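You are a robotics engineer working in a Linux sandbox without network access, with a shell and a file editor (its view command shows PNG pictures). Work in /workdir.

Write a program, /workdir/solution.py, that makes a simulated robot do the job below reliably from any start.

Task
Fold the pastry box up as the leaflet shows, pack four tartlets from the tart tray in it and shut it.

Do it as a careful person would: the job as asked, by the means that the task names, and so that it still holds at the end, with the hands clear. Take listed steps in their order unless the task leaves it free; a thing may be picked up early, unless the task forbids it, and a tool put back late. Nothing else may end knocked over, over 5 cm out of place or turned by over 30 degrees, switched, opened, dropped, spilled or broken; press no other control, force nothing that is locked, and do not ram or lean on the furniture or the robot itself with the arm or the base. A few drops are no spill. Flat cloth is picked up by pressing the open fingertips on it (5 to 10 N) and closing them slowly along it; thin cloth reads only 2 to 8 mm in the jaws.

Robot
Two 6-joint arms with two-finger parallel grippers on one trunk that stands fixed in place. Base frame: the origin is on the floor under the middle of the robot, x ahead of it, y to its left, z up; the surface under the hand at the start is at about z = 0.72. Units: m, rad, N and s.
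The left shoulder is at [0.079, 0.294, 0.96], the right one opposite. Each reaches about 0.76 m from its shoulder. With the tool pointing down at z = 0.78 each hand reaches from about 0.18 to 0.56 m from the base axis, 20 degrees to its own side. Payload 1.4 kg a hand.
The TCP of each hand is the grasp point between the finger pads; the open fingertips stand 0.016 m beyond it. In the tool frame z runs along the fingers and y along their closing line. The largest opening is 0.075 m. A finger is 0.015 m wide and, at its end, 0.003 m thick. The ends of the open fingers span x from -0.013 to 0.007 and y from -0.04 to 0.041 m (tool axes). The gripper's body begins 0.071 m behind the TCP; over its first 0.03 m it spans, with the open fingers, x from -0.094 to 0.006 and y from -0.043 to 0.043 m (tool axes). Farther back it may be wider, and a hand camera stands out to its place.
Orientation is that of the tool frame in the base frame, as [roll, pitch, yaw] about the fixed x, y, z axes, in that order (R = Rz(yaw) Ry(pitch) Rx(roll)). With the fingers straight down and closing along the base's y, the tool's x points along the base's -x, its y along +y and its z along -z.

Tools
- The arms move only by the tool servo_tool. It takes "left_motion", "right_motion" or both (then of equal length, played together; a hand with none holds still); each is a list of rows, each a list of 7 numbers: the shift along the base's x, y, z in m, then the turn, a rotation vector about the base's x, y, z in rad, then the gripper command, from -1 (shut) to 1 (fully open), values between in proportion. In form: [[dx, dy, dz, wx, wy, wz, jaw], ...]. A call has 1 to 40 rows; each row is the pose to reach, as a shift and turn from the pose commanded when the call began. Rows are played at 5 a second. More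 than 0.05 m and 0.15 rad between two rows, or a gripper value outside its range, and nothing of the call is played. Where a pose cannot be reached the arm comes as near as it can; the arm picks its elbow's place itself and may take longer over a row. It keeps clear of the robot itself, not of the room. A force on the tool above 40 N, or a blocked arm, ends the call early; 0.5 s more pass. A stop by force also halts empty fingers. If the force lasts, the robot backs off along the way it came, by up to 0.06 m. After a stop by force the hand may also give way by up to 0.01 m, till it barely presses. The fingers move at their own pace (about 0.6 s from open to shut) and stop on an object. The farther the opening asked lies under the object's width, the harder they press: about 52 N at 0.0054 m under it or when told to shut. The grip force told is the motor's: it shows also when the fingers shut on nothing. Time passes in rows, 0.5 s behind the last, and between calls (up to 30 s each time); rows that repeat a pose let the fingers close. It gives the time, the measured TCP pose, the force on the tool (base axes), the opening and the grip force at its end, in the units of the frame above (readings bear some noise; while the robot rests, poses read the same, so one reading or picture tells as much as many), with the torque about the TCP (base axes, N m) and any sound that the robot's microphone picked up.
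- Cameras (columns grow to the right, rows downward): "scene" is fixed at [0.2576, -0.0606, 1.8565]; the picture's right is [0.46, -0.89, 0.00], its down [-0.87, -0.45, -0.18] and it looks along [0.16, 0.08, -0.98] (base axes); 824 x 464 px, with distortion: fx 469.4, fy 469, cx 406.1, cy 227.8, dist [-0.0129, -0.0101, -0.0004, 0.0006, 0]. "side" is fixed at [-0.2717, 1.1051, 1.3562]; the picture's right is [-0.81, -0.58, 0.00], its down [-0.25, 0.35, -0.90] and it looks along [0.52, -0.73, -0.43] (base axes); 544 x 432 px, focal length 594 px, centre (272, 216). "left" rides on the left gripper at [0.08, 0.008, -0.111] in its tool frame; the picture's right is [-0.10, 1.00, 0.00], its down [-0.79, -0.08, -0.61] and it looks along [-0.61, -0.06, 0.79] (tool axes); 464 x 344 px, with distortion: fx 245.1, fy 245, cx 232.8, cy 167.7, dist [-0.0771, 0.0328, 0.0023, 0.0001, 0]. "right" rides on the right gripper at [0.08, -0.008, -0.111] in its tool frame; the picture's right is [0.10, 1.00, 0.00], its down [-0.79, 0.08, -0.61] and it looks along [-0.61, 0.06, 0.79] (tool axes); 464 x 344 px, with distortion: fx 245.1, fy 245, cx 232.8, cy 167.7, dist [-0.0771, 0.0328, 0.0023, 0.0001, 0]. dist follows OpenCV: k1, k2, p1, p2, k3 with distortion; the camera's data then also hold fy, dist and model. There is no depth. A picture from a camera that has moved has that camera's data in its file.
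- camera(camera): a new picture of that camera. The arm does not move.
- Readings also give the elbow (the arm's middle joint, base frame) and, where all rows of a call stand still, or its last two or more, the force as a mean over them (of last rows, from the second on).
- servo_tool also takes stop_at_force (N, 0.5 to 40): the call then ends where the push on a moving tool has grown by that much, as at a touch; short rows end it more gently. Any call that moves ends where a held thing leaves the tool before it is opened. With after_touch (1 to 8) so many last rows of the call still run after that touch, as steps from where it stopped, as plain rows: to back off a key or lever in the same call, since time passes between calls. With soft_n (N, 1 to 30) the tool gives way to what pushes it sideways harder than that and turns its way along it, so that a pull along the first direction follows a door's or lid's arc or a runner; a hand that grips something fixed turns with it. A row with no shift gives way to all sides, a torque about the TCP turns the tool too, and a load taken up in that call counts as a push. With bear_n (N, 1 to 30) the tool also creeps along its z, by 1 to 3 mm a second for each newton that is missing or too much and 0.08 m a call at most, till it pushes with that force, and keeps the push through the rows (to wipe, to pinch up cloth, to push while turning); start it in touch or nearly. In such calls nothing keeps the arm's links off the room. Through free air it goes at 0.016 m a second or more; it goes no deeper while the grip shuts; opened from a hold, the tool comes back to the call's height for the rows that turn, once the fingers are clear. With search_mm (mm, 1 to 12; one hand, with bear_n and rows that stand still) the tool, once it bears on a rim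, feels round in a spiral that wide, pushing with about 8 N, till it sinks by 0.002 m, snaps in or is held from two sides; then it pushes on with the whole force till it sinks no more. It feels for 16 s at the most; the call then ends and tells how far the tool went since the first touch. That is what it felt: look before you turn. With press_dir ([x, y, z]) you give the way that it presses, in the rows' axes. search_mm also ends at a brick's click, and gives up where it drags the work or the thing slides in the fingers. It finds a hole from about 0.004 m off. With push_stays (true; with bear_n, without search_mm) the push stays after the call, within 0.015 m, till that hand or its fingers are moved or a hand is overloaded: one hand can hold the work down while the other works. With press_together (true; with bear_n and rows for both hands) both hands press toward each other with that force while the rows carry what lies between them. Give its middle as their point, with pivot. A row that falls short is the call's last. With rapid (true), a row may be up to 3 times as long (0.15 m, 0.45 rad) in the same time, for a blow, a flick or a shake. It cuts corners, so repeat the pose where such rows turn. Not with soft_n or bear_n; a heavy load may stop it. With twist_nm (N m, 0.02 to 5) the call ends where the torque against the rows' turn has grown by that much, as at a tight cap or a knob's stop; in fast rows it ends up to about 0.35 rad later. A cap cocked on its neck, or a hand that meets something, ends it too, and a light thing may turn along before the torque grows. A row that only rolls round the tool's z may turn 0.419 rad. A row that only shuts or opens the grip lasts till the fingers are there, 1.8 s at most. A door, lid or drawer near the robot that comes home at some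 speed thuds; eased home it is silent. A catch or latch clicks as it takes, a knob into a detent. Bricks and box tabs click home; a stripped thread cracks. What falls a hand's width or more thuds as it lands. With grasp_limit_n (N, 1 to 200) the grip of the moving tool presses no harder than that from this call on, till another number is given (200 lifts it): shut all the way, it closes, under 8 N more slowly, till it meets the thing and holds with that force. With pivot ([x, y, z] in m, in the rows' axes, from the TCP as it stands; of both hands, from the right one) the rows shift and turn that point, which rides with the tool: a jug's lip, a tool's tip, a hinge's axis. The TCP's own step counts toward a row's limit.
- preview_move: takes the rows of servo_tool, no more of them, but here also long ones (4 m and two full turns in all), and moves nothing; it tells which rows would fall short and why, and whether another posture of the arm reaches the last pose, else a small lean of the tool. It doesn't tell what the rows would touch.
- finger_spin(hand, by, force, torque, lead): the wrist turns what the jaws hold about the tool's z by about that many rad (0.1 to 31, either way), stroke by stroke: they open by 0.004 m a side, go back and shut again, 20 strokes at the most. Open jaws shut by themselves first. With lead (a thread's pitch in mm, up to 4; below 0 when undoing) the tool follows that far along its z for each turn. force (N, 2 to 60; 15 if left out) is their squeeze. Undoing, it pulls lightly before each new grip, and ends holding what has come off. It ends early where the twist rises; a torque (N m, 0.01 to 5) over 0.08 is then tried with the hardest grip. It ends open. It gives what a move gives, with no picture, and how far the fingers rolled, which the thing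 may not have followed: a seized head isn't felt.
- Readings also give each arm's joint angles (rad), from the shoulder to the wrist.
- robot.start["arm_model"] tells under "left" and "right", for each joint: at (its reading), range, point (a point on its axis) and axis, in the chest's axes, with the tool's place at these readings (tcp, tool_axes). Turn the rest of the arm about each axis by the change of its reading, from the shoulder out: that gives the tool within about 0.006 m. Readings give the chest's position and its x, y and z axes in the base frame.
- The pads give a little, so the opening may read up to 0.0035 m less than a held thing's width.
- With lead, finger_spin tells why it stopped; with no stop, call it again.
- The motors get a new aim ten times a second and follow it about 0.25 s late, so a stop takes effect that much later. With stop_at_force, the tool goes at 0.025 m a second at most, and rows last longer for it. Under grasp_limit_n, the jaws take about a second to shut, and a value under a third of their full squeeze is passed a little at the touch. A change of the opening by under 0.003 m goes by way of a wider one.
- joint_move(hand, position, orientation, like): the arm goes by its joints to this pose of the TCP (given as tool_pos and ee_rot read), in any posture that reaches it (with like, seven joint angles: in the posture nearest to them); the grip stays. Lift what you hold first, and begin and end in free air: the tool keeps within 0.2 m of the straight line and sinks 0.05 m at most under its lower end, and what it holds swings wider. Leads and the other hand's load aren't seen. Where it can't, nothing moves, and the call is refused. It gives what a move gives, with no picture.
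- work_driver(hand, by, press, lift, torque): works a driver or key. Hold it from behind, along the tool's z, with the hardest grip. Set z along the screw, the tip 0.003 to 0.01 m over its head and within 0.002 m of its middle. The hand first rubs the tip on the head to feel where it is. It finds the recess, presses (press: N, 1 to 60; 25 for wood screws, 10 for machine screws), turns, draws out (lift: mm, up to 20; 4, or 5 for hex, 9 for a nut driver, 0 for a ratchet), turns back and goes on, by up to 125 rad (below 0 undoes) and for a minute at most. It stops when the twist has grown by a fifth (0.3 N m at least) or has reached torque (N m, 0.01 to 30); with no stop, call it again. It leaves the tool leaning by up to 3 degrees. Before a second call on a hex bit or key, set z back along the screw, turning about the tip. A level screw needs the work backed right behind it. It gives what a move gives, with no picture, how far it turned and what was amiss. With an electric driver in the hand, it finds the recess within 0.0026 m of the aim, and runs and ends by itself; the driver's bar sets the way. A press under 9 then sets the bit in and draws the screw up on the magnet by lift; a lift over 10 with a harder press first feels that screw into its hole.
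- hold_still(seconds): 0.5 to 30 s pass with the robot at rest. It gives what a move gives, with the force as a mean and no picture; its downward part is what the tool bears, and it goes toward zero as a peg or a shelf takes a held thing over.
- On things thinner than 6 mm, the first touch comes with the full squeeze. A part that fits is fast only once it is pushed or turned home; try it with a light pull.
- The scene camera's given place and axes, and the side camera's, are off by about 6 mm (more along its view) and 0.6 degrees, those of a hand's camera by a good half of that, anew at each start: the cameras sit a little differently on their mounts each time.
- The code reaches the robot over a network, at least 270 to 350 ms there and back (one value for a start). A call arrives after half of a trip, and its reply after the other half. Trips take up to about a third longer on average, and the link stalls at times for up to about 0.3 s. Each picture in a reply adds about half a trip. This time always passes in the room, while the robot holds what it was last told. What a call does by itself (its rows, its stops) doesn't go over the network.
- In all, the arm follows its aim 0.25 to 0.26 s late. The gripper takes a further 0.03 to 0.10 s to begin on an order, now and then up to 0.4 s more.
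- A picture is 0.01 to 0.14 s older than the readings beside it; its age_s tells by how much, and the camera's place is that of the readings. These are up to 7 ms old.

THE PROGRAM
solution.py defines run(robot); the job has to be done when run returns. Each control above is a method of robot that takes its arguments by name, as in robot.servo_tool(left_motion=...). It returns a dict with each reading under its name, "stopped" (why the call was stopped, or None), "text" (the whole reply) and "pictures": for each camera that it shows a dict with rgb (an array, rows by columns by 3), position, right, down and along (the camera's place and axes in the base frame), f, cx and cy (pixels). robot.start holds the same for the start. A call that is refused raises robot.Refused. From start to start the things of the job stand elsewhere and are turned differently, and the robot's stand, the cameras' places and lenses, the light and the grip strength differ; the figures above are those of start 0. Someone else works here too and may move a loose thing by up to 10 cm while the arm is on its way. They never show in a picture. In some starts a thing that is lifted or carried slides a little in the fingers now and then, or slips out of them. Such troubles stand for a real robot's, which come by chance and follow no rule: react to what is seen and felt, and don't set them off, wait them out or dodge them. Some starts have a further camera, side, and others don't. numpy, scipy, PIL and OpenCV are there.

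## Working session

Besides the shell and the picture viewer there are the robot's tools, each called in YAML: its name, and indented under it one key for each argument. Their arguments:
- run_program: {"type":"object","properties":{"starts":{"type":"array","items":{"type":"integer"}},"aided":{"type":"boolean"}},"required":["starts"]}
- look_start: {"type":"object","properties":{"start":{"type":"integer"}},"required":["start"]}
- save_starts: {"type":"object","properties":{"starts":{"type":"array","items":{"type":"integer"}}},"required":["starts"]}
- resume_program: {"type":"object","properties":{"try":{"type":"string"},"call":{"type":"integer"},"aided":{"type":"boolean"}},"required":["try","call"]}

Start 0 reads:
time_s: 0.0
left_tool_pos: [0.3467, 0.1927, 0.9318]
left_ee_rot: [3.136, 0.007, 3.141]
left_contact_force: [-0.1, 0.6, -0.4]
left_ft_torque: [0.01, -0.01, 0.0]
left_gripper_width: 0.0752
left_grip_force: 0.0
left_joint angles: [0.318, 0.297, 0.0, 1.674, 1.166, 1.578, 0.318]
left_elbow: [0.151, 0.2693, 1.2137]
right_tool_pos: [0.2738, -0.448, 1.003]
right_ee_rot: [-3.124, 0.003, 3.14]
right_contact_force: [0.2, 1.2, 0.7]
right_ft_torque: [0.01, -0.03, -0.01]
right_gripper_width: 0.0751
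right_grip_force: 0.1
right_joint angles: [-0.515, 0.087, 0.0, 1.644, 1.398, 1.585, -0.511]
right_elbow: [0.0946, -0.3223, 1.2236]
chest position: [-0.0, 0.0, 0.9599]
chest axes: [[1.0, 0.0, 0.0], [0.0, 1.0, 0.0], [0.0, 0.0, 1.0]]
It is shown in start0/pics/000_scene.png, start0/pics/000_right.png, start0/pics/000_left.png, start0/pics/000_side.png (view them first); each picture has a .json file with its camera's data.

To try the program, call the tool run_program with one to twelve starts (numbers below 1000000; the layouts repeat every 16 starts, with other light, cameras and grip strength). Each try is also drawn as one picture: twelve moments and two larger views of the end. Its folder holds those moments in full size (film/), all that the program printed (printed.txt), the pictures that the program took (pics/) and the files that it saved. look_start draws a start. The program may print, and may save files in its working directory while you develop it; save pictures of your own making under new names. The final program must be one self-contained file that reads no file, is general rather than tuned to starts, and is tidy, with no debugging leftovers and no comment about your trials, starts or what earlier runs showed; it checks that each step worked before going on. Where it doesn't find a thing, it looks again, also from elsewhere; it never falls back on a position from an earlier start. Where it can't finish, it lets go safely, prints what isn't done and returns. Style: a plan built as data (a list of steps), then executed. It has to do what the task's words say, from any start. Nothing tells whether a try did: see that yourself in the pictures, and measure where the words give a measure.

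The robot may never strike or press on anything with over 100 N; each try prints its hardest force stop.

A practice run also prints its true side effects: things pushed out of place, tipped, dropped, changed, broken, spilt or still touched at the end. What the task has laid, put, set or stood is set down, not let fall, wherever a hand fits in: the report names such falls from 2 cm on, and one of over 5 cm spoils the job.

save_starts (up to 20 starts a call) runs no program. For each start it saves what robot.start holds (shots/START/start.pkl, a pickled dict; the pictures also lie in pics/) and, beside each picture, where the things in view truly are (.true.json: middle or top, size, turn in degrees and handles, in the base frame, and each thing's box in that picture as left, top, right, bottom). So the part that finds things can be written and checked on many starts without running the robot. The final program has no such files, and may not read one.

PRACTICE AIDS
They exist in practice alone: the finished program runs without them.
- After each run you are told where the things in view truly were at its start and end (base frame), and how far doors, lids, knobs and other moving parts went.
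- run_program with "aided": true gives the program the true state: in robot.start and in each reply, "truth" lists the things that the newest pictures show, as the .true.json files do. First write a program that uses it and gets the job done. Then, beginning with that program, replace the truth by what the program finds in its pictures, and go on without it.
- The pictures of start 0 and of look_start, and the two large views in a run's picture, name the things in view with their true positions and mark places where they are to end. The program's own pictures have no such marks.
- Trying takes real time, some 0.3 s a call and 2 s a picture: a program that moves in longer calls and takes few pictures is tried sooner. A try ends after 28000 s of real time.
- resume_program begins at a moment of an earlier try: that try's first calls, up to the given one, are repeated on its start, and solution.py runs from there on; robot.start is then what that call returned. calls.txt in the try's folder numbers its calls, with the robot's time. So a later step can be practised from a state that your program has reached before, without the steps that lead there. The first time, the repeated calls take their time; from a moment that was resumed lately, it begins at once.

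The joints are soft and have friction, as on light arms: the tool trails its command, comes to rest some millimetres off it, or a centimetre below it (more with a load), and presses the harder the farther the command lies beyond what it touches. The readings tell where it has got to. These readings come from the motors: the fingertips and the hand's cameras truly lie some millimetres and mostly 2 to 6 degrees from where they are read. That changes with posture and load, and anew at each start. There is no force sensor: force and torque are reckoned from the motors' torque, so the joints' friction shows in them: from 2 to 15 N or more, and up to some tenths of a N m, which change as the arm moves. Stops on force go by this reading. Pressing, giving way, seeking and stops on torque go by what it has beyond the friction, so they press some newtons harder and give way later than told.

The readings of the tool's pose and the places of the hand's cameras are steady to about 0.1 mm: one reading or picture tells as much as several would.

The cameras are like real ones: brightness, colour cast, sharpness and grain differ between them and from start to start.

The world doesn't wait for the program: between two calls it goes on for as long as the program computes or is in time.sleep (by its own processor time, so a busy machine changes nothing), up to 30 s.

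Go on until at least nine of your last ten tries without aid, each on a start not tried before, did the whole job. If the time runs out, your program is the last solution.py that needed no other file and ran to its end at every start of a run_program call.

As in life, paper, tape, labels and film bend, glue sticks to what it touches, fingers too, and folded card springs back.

```bash
cd /workdir; ls -laR . | head -50; for f in start0/pics/*.json; do echo $f; cat $f; echo; done; nproc; free -g; python3 -c "import numpy, scipy, cv2, sys; print(sys.version, numpy.__version__, scipy.__version__, cv2.__version__)"
```

```text
.:
total 16
drwxr-xr-x  4 agent agent 4096 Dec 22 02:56 .
drwxr-xr-x 22 root  root  4096 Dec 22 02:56 ..
drwxr-xr-x  2 agent agent 4096 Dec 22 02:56 pics
drwxr-xr-x  3 agent agent 4096 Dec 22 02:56 start0

./pics:
total 8
drwxr-xr-x 2 agent agent 4096 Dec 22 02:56 .
drwxr-xr-x 4 agent agent 4096 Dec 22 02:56 ..

./start0:
total 12
drwxr-xr-x 3 agent agent 4096 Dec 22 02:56 .
drwxr-xr-x 4 agent agent 4096 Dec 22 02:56 ..
drwxr-xr-x 2 agent agent 4096 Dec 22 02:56 pics

./start0/pics:
total 1224
drwxr-xr-x 2 agent agent   4096 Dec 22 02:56 .
drwxr-xr-x 3 agent agent   4096 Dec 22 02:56 ..
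-rw-r--r-- 1 agent agent    275 Jan  1  1970 000_left.json
-rw-r--r-- 1 agent agent 189197 Jan  1  1970 000_left.png
-rw-r--r-- 1 agent agent    278 Jan  1  1970 000_right.json
-rw-r--r-- 1 agent agent 191188 Jan  1  1970 000_right.png
-rw-r--r-- 1 agent agent    279 Jan  1  1970 000_scene.json
-rw-r--r-- 1 agent agent 529999 Jan  1  1970 000_scene.png
-rw-r--r-- 1 agent agent    197 Jan  1  1970 000_side.json
-rw-r--r-- 1 agent agent 309064 Jan  1  1970 000_side.png
start0/pics/000_left.json
{"position": [0.2652, 0.1992, 1.0425], "right": [0.0982, 0.9951, 0.0064], "down": [0.7831, -0.0813, 0.6165], "along": [0.614, -0.0555, -0.7873], "f": 245.1, "cx": 232.8, "cy": 167.7, "fy": 245.0, "dist": [-0.0771, 0.0328, 0.0023, 0.0001, 0], "model": "radial", "age_s": 0.05}
start0/pics/000_right.json
{"position": [0.1931, -0.4536, 1.1135], "right": [-0.0944, 0.9954, -0.0175], "down": [0.7849, 0.0853, 0.6137], "along": [0.6123, 0.0443, -0.7893], "f": 245.1, "cx": 232.8, "cy": 167.7, "fy": 245.0, "dist": [-0.0771, 0.0328, 0.0023, 0.0001, 0], "model": "radial", "age_s": 0.039}
start0/pics/000_scene.json
{"position": [0.2576, -0.0606, 1.8565], "right": [0.4578, -0.8891, 0.0], "down": [-0.8743, -0.4501, -0.1817], "along": [0.1616, 0.0832, -0.9833], "f": 469.4, "cx": 406.1, "cy": 227.8, "fy": 469.0, "dist": [-0.0129, -0.0101, -0.0004, 0.0006, 0], "model": "radial", "age_s": 0.089}
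start0/pics/000_side.json
{"position": [-0.2717, 1.1051, 1.3562], "right": [-0.815, -0.5795, 0.0], "down": [-0.2503, 0.3521, -0.9019], "along": [0.5226, -0.735, -0.432], "f": 593.5, "cx": 272.0, "cy": 216.0, "age_s": 0.103}
2
               total        used        free      shared  buff/cache   available
Mem:               3           0           3           0           0           3
Swap:              0           0           0
3.13.15 (main, Aug  5 2026, 12:25:43) [GCC 15.3.0] 2.3.5 1.16.1 4.12.0
```

View /workdir/start0/pics/000_scene.png

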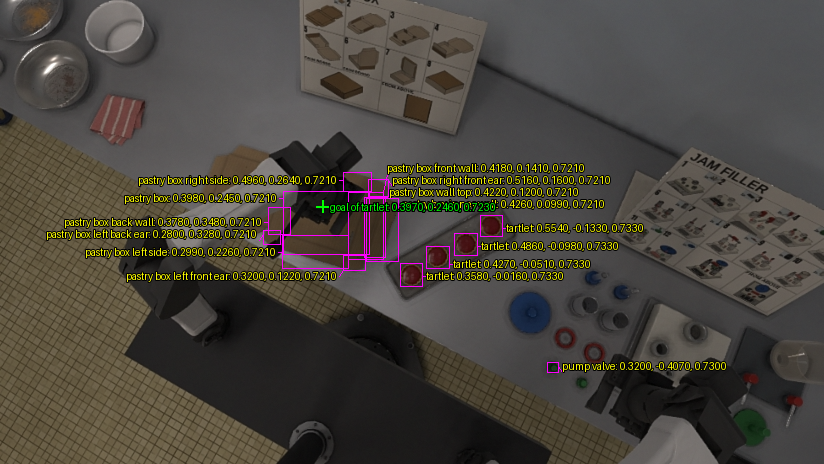

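View /workdir/start0/pics/000_right.png

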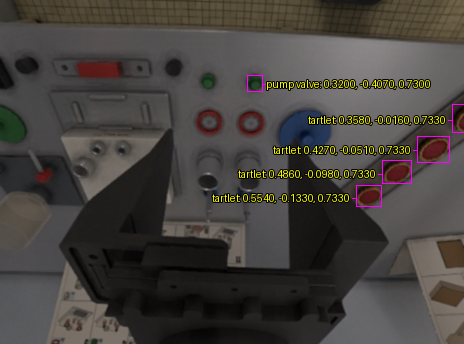

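View /workdir/start0/pics/000_left.png

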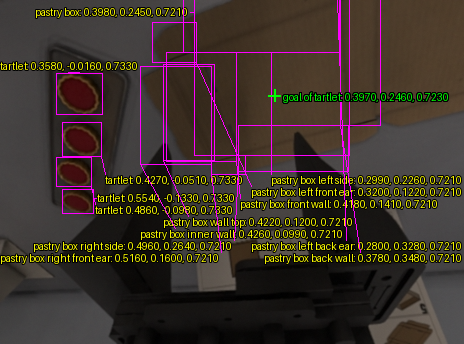

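View /workdir/start0/pics/000_side.png

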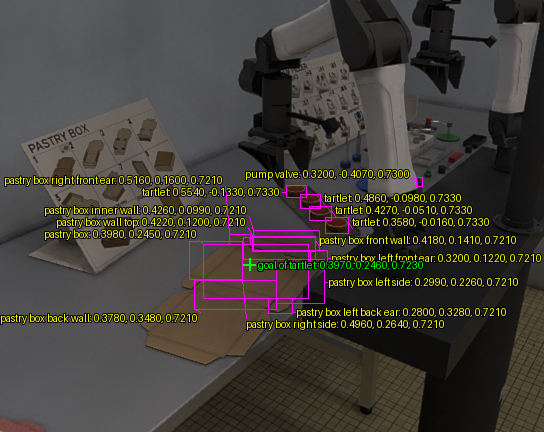

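save_starts:
  starts: [0,1,2,3,4,5,6,7,8,9,10,11,12,13,14,15]

```text
shots/0: start.pkl, pics/000_scene.true.json, pics/000_right.true.json, pics/000_left.true.json, pics/000_side.true.json
shots/1: start.pkl, pics/000_scene.true.json, pics/000_right.true.json, pics/000_left.true.json, pics/000_side.true.json
shots/2: start.pkl, pics/000_scene.true.json, pics/000_right.true.json, pics/000_left.true.json, pics/000_side.true.json
shots/3: start.pkl, pics/000_scene.true.json, pics/000_right.true.json, pics/000_left.true.json, pics/000_side.true.json
shots/4: start.pkl, pics/000_scene.true.json, pics/000_right.true.json, pics/000_left.true.json, pics/000_side.true.json
shots/5: start.pkl, pics/000_scene.true.json, pics/000_right.true.json, pics/000_left.true.json, pics/000_side.true.json
shots/6: start.pkl, pics/000_scene.true.json, pics/000_right.true.json, pics/000_left.true.json, pics/000_side.true.json
shots/7: start.pkl, pics/000_scene.true.json, pics/000_right.true.json, pics/000_left.true.json, pics/000_side.true.json
shots/8: start.pkl, pics/000_scene.true.json, pics/000_right.true.json, pics/000_left.true.json, pics/000_side.true.json
shots/9: start.pkl, pics/000_scene.true.json, pics/000_right.true.json, pics/000_left.true.json, pics/000_side.true.json
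shots/10: start.pkl, pics/000_scene.true.json, pics/000_right.true.json, pics/000_left.true.json, pics/000_side.true.json
shots/11: start.pkl, pics/000_scene.true.json, pics/000_right.true.json, pics/000_left.true.json, pics/000_side.true.json
shots/12: start.pkl, pics/000_scene.true.json, pics/000_right.true.json, pics/000_left.true.json, pics/000_side.true.json
shots/13: start.pkl, pics/000_scene.true.json, pics/000_right.true.json, pics/000_left.true.json, pics/000_side.true.json
shots/14: start.pkl, pics/000_scene.true.json, pics/000_right.true.json, pics/000_left.true.json, pics/000_side.true.json
shots/15: start.pkl, pics/000_scene.true.json, pics/000_right.true.json, pics/000_left.true.json, pics/000_side.true.json
```

```bash
cd /workdir; ls shots/0 shots/0/pics; for f in shots/0/pics/*.true.json; do echo $f; cat $f; echo; done; python3 -c "
import pickle
d=pickle.load(open('shots/0/start.pkl','rb'))
for k,v in d.items():
    if k=='pictures':
        for c,p in v.items(): print(c,{a:(b if a!='rgb' else b.shape) for a,b in p.items()})
    else: print(k,v)
"
```

```text
shots/0:
pics
start.pkl

shots/0/pics:
000_left.json
000_left.png
000_left.true.json
000_right.json
000_right.png
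000_right.true.json
000_scene.json
000_scene.png
000_scene.true.json
000_side.json
000_side.png
000_side.true.json
shots/0/pics/000_left.true.json
{"time_s": 0.0, "things": [{"name": "pastry box", "centre": [0.398, 0.245, 0.721], "size": [0.163, 0.173, 0.003], "yaw": 11.0, "tilt": 0, "foot_top_z": [0.72, 0.723], "box": [194, -1, 349, 155]}, {"name": "tartlet", "centre": [0.358, -0.016, 0.733], "size": [0.054, 0.054, 0.018], "yaw": -123.0, "tilt": 0, "foot_top_z": [0.724, 0.742], "box": [56, 73, 102, 114]}, {"name": "pastry box inside", "top": [0.397, 0.246, 0.723], "size": [0.136, 0.136], "yaw": 11.0}, {"name": "tartlet", "centre": [0.554, -0.133, 0.733], "size": [0.054, 0.054, 0.018], "yaw": -54.0, "tilt": 0, "foot_top_z": [0.724, 0.742], "box": [62, 189, 93, 213]}, {"name": "tartlet", "centre": [0.427, -0.051, 0.733], "size": [0.054, 0.054, 0.018], "yaw": -100.0, "tilt": 0, "foot_top_z": [0.724, 0.742], "box": [62, 122, 101, 156]}, {"name": "tartlet", "centre": [0.486, -0.098, 0.733], "size": [0.054, 0.054, 0.018], "yaw": -77.0, "tilt": 0, "foot_top_z": [0.724, 0.742], "box": [56, 157, 91, 186]}, {"name": "pastry box left side", "centre": [0.299, 0.226, 0.721], "moves": "turns", "axis": [-0.19, 0.98, 0.0], "pivot": [0.318, 0.229, 0.721], "now": 0.0, "shut_open": [90.0, 0.0], "box": [183, -10, 339, 52]}, {"name": "pastry box left front ear", "centre": [0.32, 0.122, 0.721], "handles": [[0.331, 0.107, 0.721]], "moves": "turns", "axis": [-0.98, -0.19, 0.0], "pivot": [0.315, 0.144, 0.721], "now": 0.0, "shut_open": [90.0, 0.0], "box": [152, 22, 196, 62]}, {"name": "pastry box front wall", "centre": [0.418, 0.141, 0.721], "moves": "turns", "axis": [-0.98, -0.19, 0.0], "pivot": [0.414, 0.16, 0.721], "now": -0.0, "shut_open": [90.0, 0.0], "box": [166, 52, 236, 161]}, {"name": "pastry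 box wall top", "centre": [0.422, 0.12, 0.721], "moves": "turns", "axis": [-0.98, -0.19, 0.0], "pivot": [0.421, 0.123, 0.721], "now": 0.0, "shut_open": [90.0, 0.0], "box": [163, 64, 214, 160]}, {"name": "pastry box inner wall", "centre": [0.426, 0.099, 0.721], "handles": [[0.428, 0.089, 0.721]], "moves": "turns", "axis": [-0.98, -0.19, 0.0], "pivot": [0.423, 0.117, 0.721], "now": 0.0, "shut_open": [90.0, 0.0], "box": [140, 66, 211, 164]}, {"name": "pastry box left back ear", "centre": [0.28, 0.328, 0.721], "handles": [[0.284, 0.345, 0.721]], "moves": "turns", "axis": [0.98, 0.19, 0.0], "pivot": [0.283, 0.307, 0.721], "now": 0.0, "shut_open": [90.0, 0.0], "box": [337, -9, 356, -1]}, {"name": "pastry box back wall", "centre": [0.378, 0.348, 0.721], "moves": "turns", "axis": [0.98, 0.19, 0.0], "pivot": [0.381, 0.33, 0.721], "now": -0.0, "shut_open": [90.0, 0.0], "box": [340, -9, 380, 125]}, {"name": "pastry box right side", "centre": [0.496, 0.264, 0.721], "moves": "turns", "axis": [0.19, -0.98, 0.0], "pivot": [0.478, 0.26, 0.721], "now": 0.0, "shut_open": [90.0, 0.0], "box": [238, 125, 348, 171]}, {"name": "pastry box right front ear", "centre": [0.516, 0.16, 0.721], "handles": [[0.515, 0.142, 0.721]], "moves": "turns", "axis": [-0.98, -0.19, 0.0], "pivot": [0.512, 0.182, 0.721], "now": 0.0, "shut_open": [90.0, 0.0], "box": [211, 155, 245, 174]}, {"name": "pump valve", "centre": [0.32, -0.407, 0.73], "size": [0.023, 0.023, 0.02], "yaw": -90.0, "tilt": 0, "foot_top_z": [0.72, 0.74]}]}
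shots/0/pics/000_right.true.json
{"time_s": 0.0, "things": [{"name": "pastry box", "centre": [0.398, 0.245, 0.721], "size": [0.163, 0.173, 0.003], "yaw": 11.0, "tilt": 0, "foot_top_z": [0.72, 0.723]}, {"name": "tartlet", "centre": [0.358, -0.016, 0.733], "size": [0.054, 0.054, 0.018], "yaw": -123.0, "tilt": 0, "foot_top_z": [0.724, 0.742], "box": [452, 104, 468, 132]}, {"name": "pastry box inside", "top": [0.397, 0.246, 0.723], "size": [0.136, 0.136], "yaw": 11.0}, {"name": "tartlet", "centre": [0.554, -0.133, 0.733], "size": [0.054, 0.054, 0.018], "yaw": -54.0, "tilt": 0, "foot_top_z": [0.724, 0.742], "box": [356, 185, 381, 206]}, {"name": "tartlet", "centre": [0.427, -0.051, 0.733], "size": [0.054, 0.054, 0.018], "yaw": -100.0, "tilt": 0, "foot_top_z": [0.724, 0.742], "box": [417, 136, 449, 162]}, {"name": "tartlet", "centre": [0.486, -0.098, 0.733], "size": [0.054, 0.054, 0.018], "yaw": -77.0, "tilt": 0, "foot_top_z": [0.724, 0.742], "box": [382, 160, 411, 183]}, {"name": "pastry box left side", "centre": [0.299, 0.226, 0.721], "moves": "turns", "axis": [-0.19, 0.98, 0.0], "pivot": [0.318, 0.229, 0.721], "now": 0.0, "shut_open": [90.0, 0.0]}, {"name": "pastry box left front ear", "centre": [0.32, 0.122, 0.721], "handles": [[0.331, 0.107, 0.721]], "moves": "turns", "axis": [-0.98, -0.19, 0.0], "pivot": [0.315, 0.144, 0.721], "now": 0.0, "shut_open": [90.0, 0.0]}, {"name": "pastry box front wall", "centre": [0.418, 0.141, 0.721], "moves": "turns", "axis": [-0.98, -0.19, 0.0], "pivot": [0.414, 0.16, 0.721], "now": -0.0, "shut_open": [90.0, 0.0]}, {"name": "pastry box wall top", "centre": [0.422, 0.12, 0.721], "moves": "turns", "axis": [-0.98, -0.19, 0.0], "pivot": [0.421, 0.123, 0.721], "now": 0.0, "shut_open": [90.0, 0.0]}, {"name": "pastry box inner wall", "centre": [0.426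, 0.099, 0.721], "handles": [[0.428, 0.089, 0.721]], "moves": "turns", "axis": [-0.98, -0.19, 0.0], "pivot": [0.423, 0.117, 0.721], "now": 0.0, "shut_open": [90.0, 0.0]}, {"name": "pastry box left back ear", "centre": [0.28, 0.328, 0.721], "handles": [[0.284, 0.345, 0.721]], "moves": "turns", "axis": [0.98, 0.19, 0.0], "pivot": [0.283, 0.307, 0.721], "now": 0.0, "shut_open": [90.0, 0.0]}, {"name": "pastry box back wall", "centre": [0.378, 0.348, 0.721], "moves": "turns", "axis": [0.98, 0.19, 0.0], "pivot": [0.381, 0.33, 0.721], "now": -0.0, "shut_open": [90.0, 0.0]}, {"name": "pastry box right side", "centre": [0.496, 0.264, 0.721], "moves": "turns", "axis": [0.19, -0.98, 0.0], "pivot": [0.478, 0.26, 0.721], "now": 0.0, "shut_open": [90.0, 0.0]}, {"name": "pastry box right front ear", "centre": [0.516, 0.16, 0.721], "handles": [[0.515, 0.142, 0.721]], "moves": "turns", "axis": [-0.98, -0.19, 0.0], "pivot": [0.512, 0.182, 0.721], "now": 0.0, "shut_open": [90.0, 0.0]}, {"name": "pump valve", "centre": [0.32, -0.407, 0.73], "size": [0.023, 0.023, 0.02], "yaw": -90.0, "tilt": 0, "foot_top_z": [0.72, 0.74], "box": [247, 75, 262, 91]}]}
shots/0/pics/000_scene.true.json
{"time_s": 0.0, "things": [{"name": "pastry box", "centre": [0.398, 0.245, 0.721], "size": [0.163, 0.173, 0.003], "yaw": 11.0, "tilt": 0, "foot_top_z": [0.72, 0.723], "box": [283, 191, 369, 254]}, {"name": "tartlet", "centre": [0.358, -0.016, 0.733], "size": [0.054, 0.054, 0.018], "yaw": -123.0, "tilt": 0, "foot_top_z": [0.724, 0.742], "box": [400, 263, 422, 286]}, {"name": "pastry box inside", "top": [0.397, 0.246, 0.723], "size": [0.136, 0.136], "yaw": 11.0}, {"name": "tartlet", "centre": [0.554, -0.133, 0.733], "size": [0.054, 0.054, 0.018], "yaw": -54.0, "tilt": 0, "foot_top_z": [0.724, 0.742], "box": [480,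 215, 502, 236]}, {"name": "tartlet", "centre": [0.427, -0.051, 0.733], "size": [0.054, 0.054, 0.018], "yaw": -100.0, "tilt": 0, "foot_top_z": [0.724, 0.742], "box": [426, 246, 449, 268]}, {"name": "tartlet", "centre": [0.486, -0.098, 0.733], "size": [0.054, 0.054, 0.018], "yaw": -77.0, "tilt": 0, "foot_top_z": [0.724, 0.742], "box": [454, 233, 477, 255]}, {"name": "pastry box left side", "centre": [0.299, 0.226, 0.721], "moves": "turns", "axis": [-0.19, 0.98, 0.0], "pivot": [0.318, 0.229, 0.721], "now": 0.0, "shut_open": [90.0, 0.0], "box": [282, 235, 348, 268]}, {"name": "pastry box left front ear", "centre": [0.32, 0.122, 0.721], "handles": [[0.331, 0.107, 0.721]], "moves": "turns", "axis": [-0.98, -0.19, 0.0], "pivot": [0.315, 0.144, 0.721], "now": 0.0, "shut_open": [90.0, 0.0], "box": [343, 255, 365, 270]}, {"name": "pastry box front wall", "centre": [0.418, 0.141, 0.721], "moves": "turns", "axis": [-0.98, -0.19, 0.0], "pivot": [0.414, 0.16, 0.721], "now": -0.0, "shut_open": [90.0, 0.0], "box": [348, 192, 383, 259]}, {"name": "pastry box wall top", "centre": [0.422, 0.12, 0.721], "moves": "turns", "axis": [-0.98, -0.19, 0.0], "pivot": [0.421, 0.123, 0.721], "now": 0.0, "shut_open": [90.0, 0.0], "box": [364, 197, 385, 257]}, {"name": "pastry box inner wall", "centre": [0.426, 0.099, 0.721], "handles": [[0.428, 0.089, 0.721]], "moves": "turns", "axis": [-0.98, -0.19, 0.0], "pivot": [0.423, 0.117, 0.721], "now": 0.0, "shut_open": [90.0, 0.0], "box": [366, 198, 398, 261]}, {"name": "pastry box left back ear", "centre": [0.28, 0.328, 0.721], "handles": [[0.284, 0.345, 0.721]], "moves": "turns", "axis": [0.98, 0.19, 0.0], "pivot": [0.283, 0.307, 0.721], "now": 0.0, "shut_open": [90.0, 0.0], "box": [263, 230, 280, 244]}, {"name": "pastry box back wall", "centre": [0.378, 0.348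, 0.721], "moves": "turns", "axis": [0.98, 0.19, 0.0], "pivot": [0.381, 0.33, 0.721], "now": -0.0, "shut_open": [90.0, 0.0], "box": [268, 207, 290, 234]}, {"name": "pastry box right side", "centre": [0.496, 0.264, 0.721], "moves": "turns", "axis": [0.19, -0.98, 0.0], "pivot": [0.478, 0.26, 0.721], "now": 0.0, "shut_open": [90.0, 0.0], "box": [343, 172, 371, 191]}, {"name": "pastry box right front ear", "centre": [0.516, 0.16, 0.721], "handles": [[0.515, 0.142, 0.721]], "moves": "turns", "axis": [-0.98, -0.19, 0.0], "pivot": [0.512, 0.182, 0.721], "now": 0.0, "shut_open": [90.0, 0.0], "box": [368, 179, 388, 196]}, {"name": "pump valve", "centre": [0.32, -0.407, 0.73], "size": [0.023, 0.023, 0.02], "yaw": -90.0, "tilt": 0, "foot_top_z": [0.72, 0.74], "box": [547, 362, 558, 372]}]}
shots/0/pics/000_side.true.json
{"time_s": 0.0, "things": [{"name": "pastry box", "centre": [0.398, 0.245, 0.721], "size": [0.163, 0.173, 0.003], "yaw": 11.0, "tilt": 0, "foot_top_z": [0.72, 0.723], "box": [203, 244, 308, 298]}, {"name": "tartlet", "centre": [0.358, -0.016, 0.733], "size": [0.054, 0.054, 0.018], "yaw": -123.0, "tilt": 0, "foot_top_z": [0.724, 0.742], "box": [325, 217, 348, 233]}, {"name": "pastry box inside", "top": [0.397, 0.246, 0.723], "size": [0.136, 0.136], "yaw": 11.0}, {"name": "tartlet", "centre": [0.554, -0.133, 0.733], "size": [0.054, 0.054, 0.018], "yaw": -54.0, "tilt": 0, "foot_top_z": [0.724, 0.742], "box": [286, 185, 306, 197]}, {"name": "tartlet", "centre": [0.427, -0.051, 0.733], "size": [0.054, 0.054, 0.018], "yaw": -100.0, "tilt": 0, "foot_top_z": [0.724, 0.742], "box": [309, 206, 331, 220]}, {"name": "tartlet", "centre": [0.486, -0.098, 0.733], "size": [0.054, 0.054, 0.018], "yaw": -77.0, "tilt": 0, "foot_top_z": [0.724, 0.742], "box": [300, 194, 320, 208]}, {"name":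 "pastry box left side", "centre": [0.299, 0.226, 0.721], "moves": "turns", "axis": [-0.19, 0.98, 0.0], "pivot": [0.318, 0.229, 0.721], "now": 0.0, "shut_open": [90.0, 0.0], "box": [276, 259, 324, 303]}, {"name": "pastry box left front ear", "centre": [0.32, 0.122, 0.721], "handles": [[0.331, 0.107, 0.721]], "moves": "turns", "axis": [-0.98, -0.19, 0.0], "pivot": [0.315, 0.144, 0.721], "now": 0.0, "shut_open": [90.0, 0.0], "box": [310, 250, 327, 263]}, {"name": "pastry box front wall", "centre": [0.418, 0.141, 0.721], "moves": "turns", "axis": [-0.98, -0.19, 0.0], "pivot": [0.414, 0.16, 0.721], "now": -0.0, "shut_open": [90.0, 0.0], "box": [243, 237, 315, 259]}, {"name": "pastry box wall top", "centre": [0.422, 0.12, 0.721], "moves": "turns", "axis": [-0.98, -0.19, 0.0], "pivot": [0.421, 0.123, 0.721], "now": 0.0, "shut_open": [90.0, 0.0], "box": [252, 236, 315, 251]}, {"name": "pastry box inner wall", "centre": [0.426, 0.099, 0.721], "handles": [[0.428, 0.089, 0.721]], "moves": "turns", "axis": [-0.98, -0.19, 0.0], "pivot": [0.423, 0.117, 0.721], "now": 0.0, "shut_open": [90.0, 0.0], "box": [253, 230, 319, 250]}, {"name": "pastry box left back ear", "centre": [0.28, 0.328, 0.721], "handles": [[0.284, 0.345, 0.721]], "moves": "turns", "axis": [0.98, 0.19, 0.0], "pivot": [0.283, 0.307, 0.721], "now": 0.0, "shut_open": [90.0, 0.0], "box": [268, 298, 292, 313]}, {"name": "pastry box back wall", "centre": [0.378, 0.348, 0.721], "moves": "turns", "axis": [0.98, 0.19, 0.0], "pivot": [0.381, 0.33, 0.721], "now": -0.0, "shut_open": [90.0, 0.0], "box": [194, 280, 276, 309]}, {"name": "pastry box right side", "centre": [0.496, 0.264, 0.721], "moves": "turns", "axis": [0.19, -0.98, 0.0], "pivot": [0.478, 0.26, 0.721], "now": 0.0, "shut_open": [90.0, 0.0], "box": [189, 241, 242, 279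]}, {"name": "pastry box right front ear", "centre": [0.516, 0.16, 0.721], "handles": [[0.515, 0.142, 0.721]], "moves": "turns", "axis": [-0.98, -0.19, 0.0], "pivot": [0.512, 0.182, 0.721], "now": 0.0, "shut_open": [90.0, 0.0], "box": [229, 234, 250, 244]}, {"name": "pump valve", "centre": [0.32, -0.407, 0.73], "size": [0.023, 0.023, 0.02], "yaw": -90.0, "tilt": 0, "foot_top_z": [0.72, 0.74], "box": [416, 177, 422, 186]}]}
stopped None
text time_s: 0.0
left_tool_pos: [0.3467, 0.1927, 0.9318]
left_ee_rot: [3.136, 0.007, 3.141]
left_contact_force: [-0.1, 0.6, -0.4]
left_ft_torque: [0.01, -0.01, 0.0]
left_gripper_width: 0.0752
left_grip_force: 0.0
left_joint angles: [0.318, 0.297, 0.0, 1.674, 1.166, 1.578, 0.318]
left_elbow: [0.151, 0.2693, 1.2137]
right_tool_pos: [0.2738, -0.448, 1.003]
right_ee_rot: [-3.124, 0.003, 3.14]
right_contact_force: [0.2, 1.2, 0.7]
right_ft_torque: [0.01, -0.03, -0.01]
right_gripper_width: 0.0751
right_grip_force: 0.1
right_joint angles: [-0.515, 0.087, 0.0, 1.644, 1.398, 1.585, -0.511]
right_elbow: [0.0946, -0.3223, 1.2236]
chest position: [-0.0, 0.0, 0.9599]
chest axes: [[1.0, 0.0, 0.0], [0.0, 1.0, 0.0], [0.0, 0.0, 1.0]]
time_s 0.0
left_tool_pos [0.3467, 0.1927, 0.9318]
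left_ee_rot [3.136, 0.007, 3.141]
left_contact_force [-0.1, 0.6, -0.4]
left_ft_torque [0.01, -0.01, 0.0]
left_gripper_width 0.0752
left_grip_force 0.0
left_joint angles [0.318, 0.297, 0.0, 1.674, 1.166, 1.578, 0.318]
left_elbow [0.151, 0.2693, 1.2137]
right_tool_pos [0.2738, -0.448, 1.003]
right_ee_rot [-3.124, 0.003, 3.14]
right_contact_force [0.2, 1.2, 0.7]
right_ft_torque [0.01, -0.03, -0.01]
right_gripper_width 0.0751
right_grip_force 0.1
right_joint angles [-0.515, 0.087, 0.0, 1.644, 1.398, 1.585, -0.511]
right_elbow [0.0946, -0.3223, 1.2236]
chest position [-0.0, 0.0, 0.9599]
chest axes [[1.0, 0.0, 0.0], [0.0, 1.0, 0.0], [0.0, 0.0, 1.0]]
scene {'position': array([ 0.2576, -0.0606,  1.8565]), 'right': array([ 0.4578, -0.8891,  0.    ]), 'down': array([-0.8743, -0.4501, -0.1817]), 'along': array([ 0.1616,  0.0832, -0.9833]), 'f': 469.4, 'cx': 406.1, 'cy': 227.8, 'fy': 469.0, 'dist': array([-0.0129, -0.0101, -0.0004,  0.0006,  0.    ]), 'model': 'radial', 'age_s': 0.089, 'rgb': (464, 824, 3)}
right {'position': array([ 0.1931, -0.4536,  1.1135]), 'right': array([-0.0944,  0.9954, -0.0175]), 'down': array([0.7849, 0.0853, 0.6137]), 'along': array([ 0.6123,  0.0443, -0.7893]), 'f': 245.1, 'cx': 232.8, 'cy': 167.7, 'fy': 245.0, 'dist': array([-0.0771,  0.0328,  0.0023,  0.0001,  0.    ]), 'model': 'radial', 'age_s': 0.039, 'rgb': (344, 464, 3)}
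left {'position': array([0.2652, 0.1992, 1.0425]), 'right': array([0.0982, 0.9951, 0.0064]), 'down': array([ 0.7831, -0.0813,  0.6165]), 'along': array([ 0.614 , -0.0555, -0.7873]), 'f': 245.1, 'cx': 232.8, 'cy': 167.7, 'fy': 245.0, 'dist': array([-0.0771,  0.0328,  0.0023,  0.0001,  0.    ]), 'model': 'radial', 'age_s': 0.05, 'rgb': (344, 464, 3)}
side {'position': array([-0.2717,  1.1051,  1.3562]), 'right': array([-0.815 , -0.5795,  0.    ]), 'down': array([-0.2503,  0.3521, -0.9019]), 'along': array([ 0.5226, -0.735 , -0.432 ]), 'f': 593.5, 'cx': 272.0, 'cy': 216.0, 'age_s': 0.103, 'rgb': (432, 544, 3)}
arm_model {'left': {'at': [0.31713, 0.29723, 0.0, 1.67325, 1.16658, 1.5776, 0.31713], 'range': [[-2.58309, 3.01942], [-1.53589, 2.05949], [0.0, 0.0], [0.03491, 3.05433], [-1.53589, 1.53589], [0.03491, 3.10669], [-2.05949, 2.05949]], 'point': [[0.06, 0.3, -0.0409], [0.079, 0.2937, 0.0], [0.079, 0.2937, 0.0], [0.1525, 0.2696, 0.2524], [0.3891, 0.192, 0.2124], [0.4269, 0.1796, 0.1385], [0.3896, 0.1921, 0.1031]], 'axis': [[0.0, 0.0, -1.0], [0.3118, 0.9501, 0.0], [0.0, 0.0, 0.0], [0.3118, 0.9501, 0.0], [0.3118, 0.9501, 0.0], [0.9501, -0.3118, 0.0046], [-0.0064, -0.005, 1.0]], 'slides': [False, False, False, False, False, False, False], 'tcp': [0.3465, 0.1927, -0.0282], 'tool_axes': [[-1.0, 0.0001, -0.0064], [0.0, 1.0, 0.005], [0.0064, 0.005, -1.0]]}, 'right': {'at': [-0.51417, 0.08657, 0.0, 1.64375, 1.39888, 1.58458, -0.51191], 'range': [[-2.58309, 3.01942], [-1.53589, 2.05949], [0.0, 0.0], [0.03491, 3.05433], [-1.53589, 1.53589], [0.03491, 3.10669], [-2.05949, 2.05949]], 'point': [[0.06, -0.3, -0.0409], [0.0774, -0.3098, 0.0], [0.0774, -0.3098, 0.0], [0.0973, -0.321, 0.263], [0.3162, -0.4447, 0.2834], [0.3514, -0.4646, 0.2099], [0.3171, -0.4458, 0.1741]], 'axis': [[0.0, 0.0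, 1.0], [0.4918, 0.8707, 0.0], [0.0, 0.0, 0.0], [0.4918, 0.8707, 0.0], [0.4918, 0.8707, 0.0], [-0.8706, 0.4918, -0.0126], [0.0042, -0.0182, -0.9998]], 'slides': [False, False, False, False, False, False, False], 'tcp': [0.2737, -0.4481, 0.0429], 'tool_axes': [[-1.0, 0.0023, -0.0042], [0.0024, 0.9998, -0.0182], [0.0042, -0.0182, -0.9998]]}}
```

```bash
cd /workdir; mkdir -p v; cat > mont.py <<'E'
import cv2, numpy as np, sys
def mont(files, cols, out, scale=1.0, gain=1.0):
    ims=[cv2.imread(f) for f in files]
    h=max(i.shape[0] for i in ims); w=max(i.shape[1] for i in ims)
    rows=(len(ims)+cols-1)//cols
    M=np.zeros((rows*h,cols*w,3),np.uint8)
    for k,i in enumerate(ims):
        i=np.clip(i.astype(float)*gain,0,255).astype(np.uint8)
        cv2.putText(i,files[k].split('/')[-1][:-4] if 'shots' not in files[k] else files[k].split('/')[1],(3,14),0,0.45,(0,255,255),1)
        M[k//cols*h:k//cols*h+i.shape[0],k%cols*w:k%cols*w+i.shape[1]]=i
    if scale!=1: M=cv2.resize(M,None,fx=scale,fy=scale,interpolation=cv2.INTER_AREA if scale<1 else cv2.INTER_CUBIC)
    cv2.imwrite(out,M)
if __name__=='__main__':
    mont(sys.argv[5:],int(sys.argv[2]),sys.argv[1],float(sys.argv[3]),float(sys.argv[4]))
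E
python3 mont.py v/a.png 2 1 1.3 shots/{0,1,2,3,4,5}/pics/000_scene.png;python3 mont.py v/b.png 2 1 1.3 shots/{6,7,8,9,10,11}/pics/000_scene.png; python3 mont.py v/c.png 2 1 1.3 shots/{12,13,14,15}/pics/000_scene.png
python3 - <<'E'
import json,glob
for s in range(16):
    d=json.load(open(f'/workdir/shots/{s}/pics/000_scene.true.json'))
    print(s,[ (t['centre'],t['size'],t['yaw']) for t in d['things'] if t['name']=='pastry box'])
    print('    ',[t['centre'] for t in d['things'] if t['name']=='tartlet'],[t['size'] for t in d['things'] if t['name']=='tartlet'][0])
    print('    ',[t['name'].replace('pastry box ','') for t in d['things'] if t['name']!='tartlet'])
E
```

```text
0 [([0.398, 0.245, 0.721], [0.163, 0.173, 0.003], 11.0)]
     [[0.358, -0.016, 0.733], [0.554, -0.133, 0.733], [0.427, -0.051, 0.733], [0.486, -0.098, 0.733]] [0.054, 0.054, 0.018]
     ['pastry box', 'inside', 'left side', 'left front ear', 'front wall', 'wall top', 'inner wall', 'left back ear', 'back wall', 'right side', 'right front ear', 'pump valve']
1 [([0.283, 0.138, 0.721], [0.163, 0.173, 0.003], 21.0)]
     [[0.472, -0.081, 0.733], [0.542, -0.051, 0.733], [0.326, -0.127, 0.733], [0.397, -0.096, 0.733]] [0.054, 0.054, 0.018]
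     ['pastry box', 'inside', 'right side', 'right front ear', 'tart tray', 'front wall', 'right back ear', 'wall top', 'inner wall', 'back wall', 'hopper lid', 'left side']
2 [([0.46, 0.165, 0.721], [0.163, 0.173, 0.003], -7.0)]
     [[0.564, -0.1, 0.733], [0.418, -0.059, 0.733], [0.489, -0.087, 0.733], [0.342, -0.047, 0.733]] [0.054, 0.054, 0.018]
     ['pastry box', 'inside', 'pump valve', 'seal ring', 'seal ring', 'pump barrel', 'push bar', 'hopper lid', 'left side', 'left front ear', 'piston', 'jam filler base']
3 [([0.447, 0.081, 0.721], [0.163, 0.173, 0.003], 16.0)]
     [[0.523, -0.269, 0.733], [0.658, -0.338, 0.733], [0.451, -0.241, 0.733], [0.587, -0.31, 0.733]] [0.054, 0.054, 0.018]
     ['pastry box', 'inside', 'left side', 'left front ear', 'left back ear', 'front wall', 'wall top', 'tart tray', 'back wall', 'inner wall', 'left lid wing', 'hopper lid']
4 [([0.38, 0.09, 0.721], [0.163, 0.173, 0.003], 29.0)]
     [[0.57, -0.16, 0.733], [0.496, -0.181, 0.733], [0.42, -0.185, 0.733], [0.346, -0.205, 0.733]] [0.054, 0.054, 0.018]
     ['pastry box', 'inside', 'left side', 'left back ear', 'back wall', 'front wall', 'left front ear', 'right side', 'wall top', 'inner wall', 'right back ear', 'right front ear']
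5 [([0.329, 0.148, 0.721], [0.163, 0.173, 0.003], -15.0)]
     [[0.476, -0.146, 0.733], [0.315, -0.308, 0.733], [0.365, -0.25, 0.733], [0.426, -0.204, 0.733]] [0.054, 0.054, 0.018]
     ['pastry box', 'inside', 'front wall', 'wall top', 'inner wall', 'right side', 'right front ear', 'left side', 'left front ear', 'back wall', 'right back ear', 'left back ear']
6 [([0.465, 0.142, 0.721], [0.163, 0.173, 0.003], -3.0)]
     [[0.422, -0.109, 0.733], [0.499, -0.111, 0.733], [0.649, -0.132, 0.733], [0.573, -0.13, 0.733]] [0.054, 0.054, 0.018]
     ['pastry box', 'inside', 'left front ear', 'left side', 'inner wall', 'wall top', 'left back ear', 'tart tray', 'front wall', 'back wall', 'hopper lid', 'right front ear']
7 [([0.352, -0.018, 0.721], [0.163, 0.173, 0.003], -15.0)]
     [[0.374, -0.299, 0.733], [0.521, -0.337, 0.733], [0.299, -0.287, 0.733], [0.446, -0.326, 0.733]] [0.054, 0.054, 0.018]
     ['pastry box', 'inside', 'left side', 'left front ear', 'tart tray', 'front wall', 'hopper lid', 'wall top', 'inner wall', 'left back ear', 'back wall', 'right side']
8 [([0.493, 0.166, 0.721], [0.163, 0.173, 0.003], 14.0)]
     [[0.482, -0.107, 0.733], [0.632, -0.132, 0.733], [0.406, -0.102, 0.733], [0.556, -0.128, 0.733]] [0.054, 0.054, 0.018]
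     ['pastry box', 'inside', 'left side', 'tart tray', 'left back ear', 'left front ear', 'back wall', 'inner wall', 'left lid wing', 'hopper lid', 'wall top', 'front wall']
9 [([0.423, 0.003, 0.721], [0.163, 0.173, 0.003], 8.0)]
     [[0.617, -0.223, 0.733], [0.541, -0.232, 0.733], [0.689, -0.198, 0.733], [0.468, -0.257, 0.733]] [0.054, 0.054, 0.018]
     ['pastry box', 'inside', 'left front ear', 'left side', 'left back ear', 'inner wall', 'wall top', 'front wall', 'back wall', 'left lid wing', 'lid', 'tart tray']
10 [([0.467, 0.17, 0.721], [0.163, 0.173, 0.003], -21.0)]
     [[0.509, -0.157, 0.733], [0.454, -0.104, 0.733], [0.607, -0.273, 0.733], [0.552, -0.22, 0.733]] [0.054, 0.054, 0.018]
     ['pastry box', 'inside', 'left front ear', 'left side', 'front wall', 'wall top', 'inner wall', 'left back ear', 'right front ear', 'right side', 'back wall', 'pump valve']
11 [([0.33, 0.072, 0.721], [0.163, 0.173, 0.003], 11.0)]
     [[0.473, -0.216, 0.733], [0.423, -0.273, 0.733], [0.31, -0.375, 0.733], [0.361, -0.318, 0.733]] [0.054, 0.054, 0.018]
     ['pastry box', 'inside', 'left front ear', 'tart tray', 'left side', 'front wall', 'wall top', 'inner wall', 'hopper lid', 'left back ear', 'right front ear', 'right side']
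12 [([0.453, 0.164, 0.721], [0.163, 0.173, 0.003], -11.0)]
     [[0.394, -0.118, 0.733], [0.622, -0.139, 0.733], [0.545, -0.137, 0.733], [0.471, -0.12, 0.733]] [0.054, 0.054, 0.018]
     ['pastry box', 'inside', 'tart tray', 'inner wall', 'left front ear', 'wall top', 'front wall', 'left side', 'hopper lid', 'right front ear', 'left back ear', 'back wall']
13 [([0.431, 0.116, 0.721], [0.163, 0.173, 0.003], -174.0)]
     [[0.642, -0.248, 0.733], [0.49, -0.259, 0.733], [0.717, -0.235, 0.733], [0.566, -0.246, 0.733]] [0.054, 0.054, 0.018]
     ['pastry box', 'inside', 'right side', 'right back ear', 'back wall', 'right front ear', 'right lid wing', 'front wall', 'wall top', 'lid', 'left side', 'inner wall']
14 [([0.455, 0.301, 0.721], [0.163, 0.173, 0.003], 19.0)]
     [[0.521, -0.086, 0.733], [0.657, -0.154, 0.733], [0.586, -0.127, 0.733], [0.45, -0.059, 0.733]] [0.054, 0.054, 0.018]
     ['pastry box', 'inside', 'pump valve', 'left front ear', 'seal ring', 'seal ring', 'left side', 'front wall', 'wall top', 'pump barrel', 'inner wall', 'hopper lid']
15 [([0.449, 0.165, 0.721], [0.163, 0.173, 0.003], -23.0)]
     [[0.537, -0.273, 0.733], [0.464, -0.252, 0.733], [0.387, -0.247, 0.733], [0.613, -0.278, 0.733]] [0.054, 0.054, 0.018]
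     ['pastry box', 'inside', 'left front ear', 'inner wall', 'wall top', 'front wall', 'tart tray', 'left side', 'right front ear', 'hopper lid', 'right side', 'left back ear']
```

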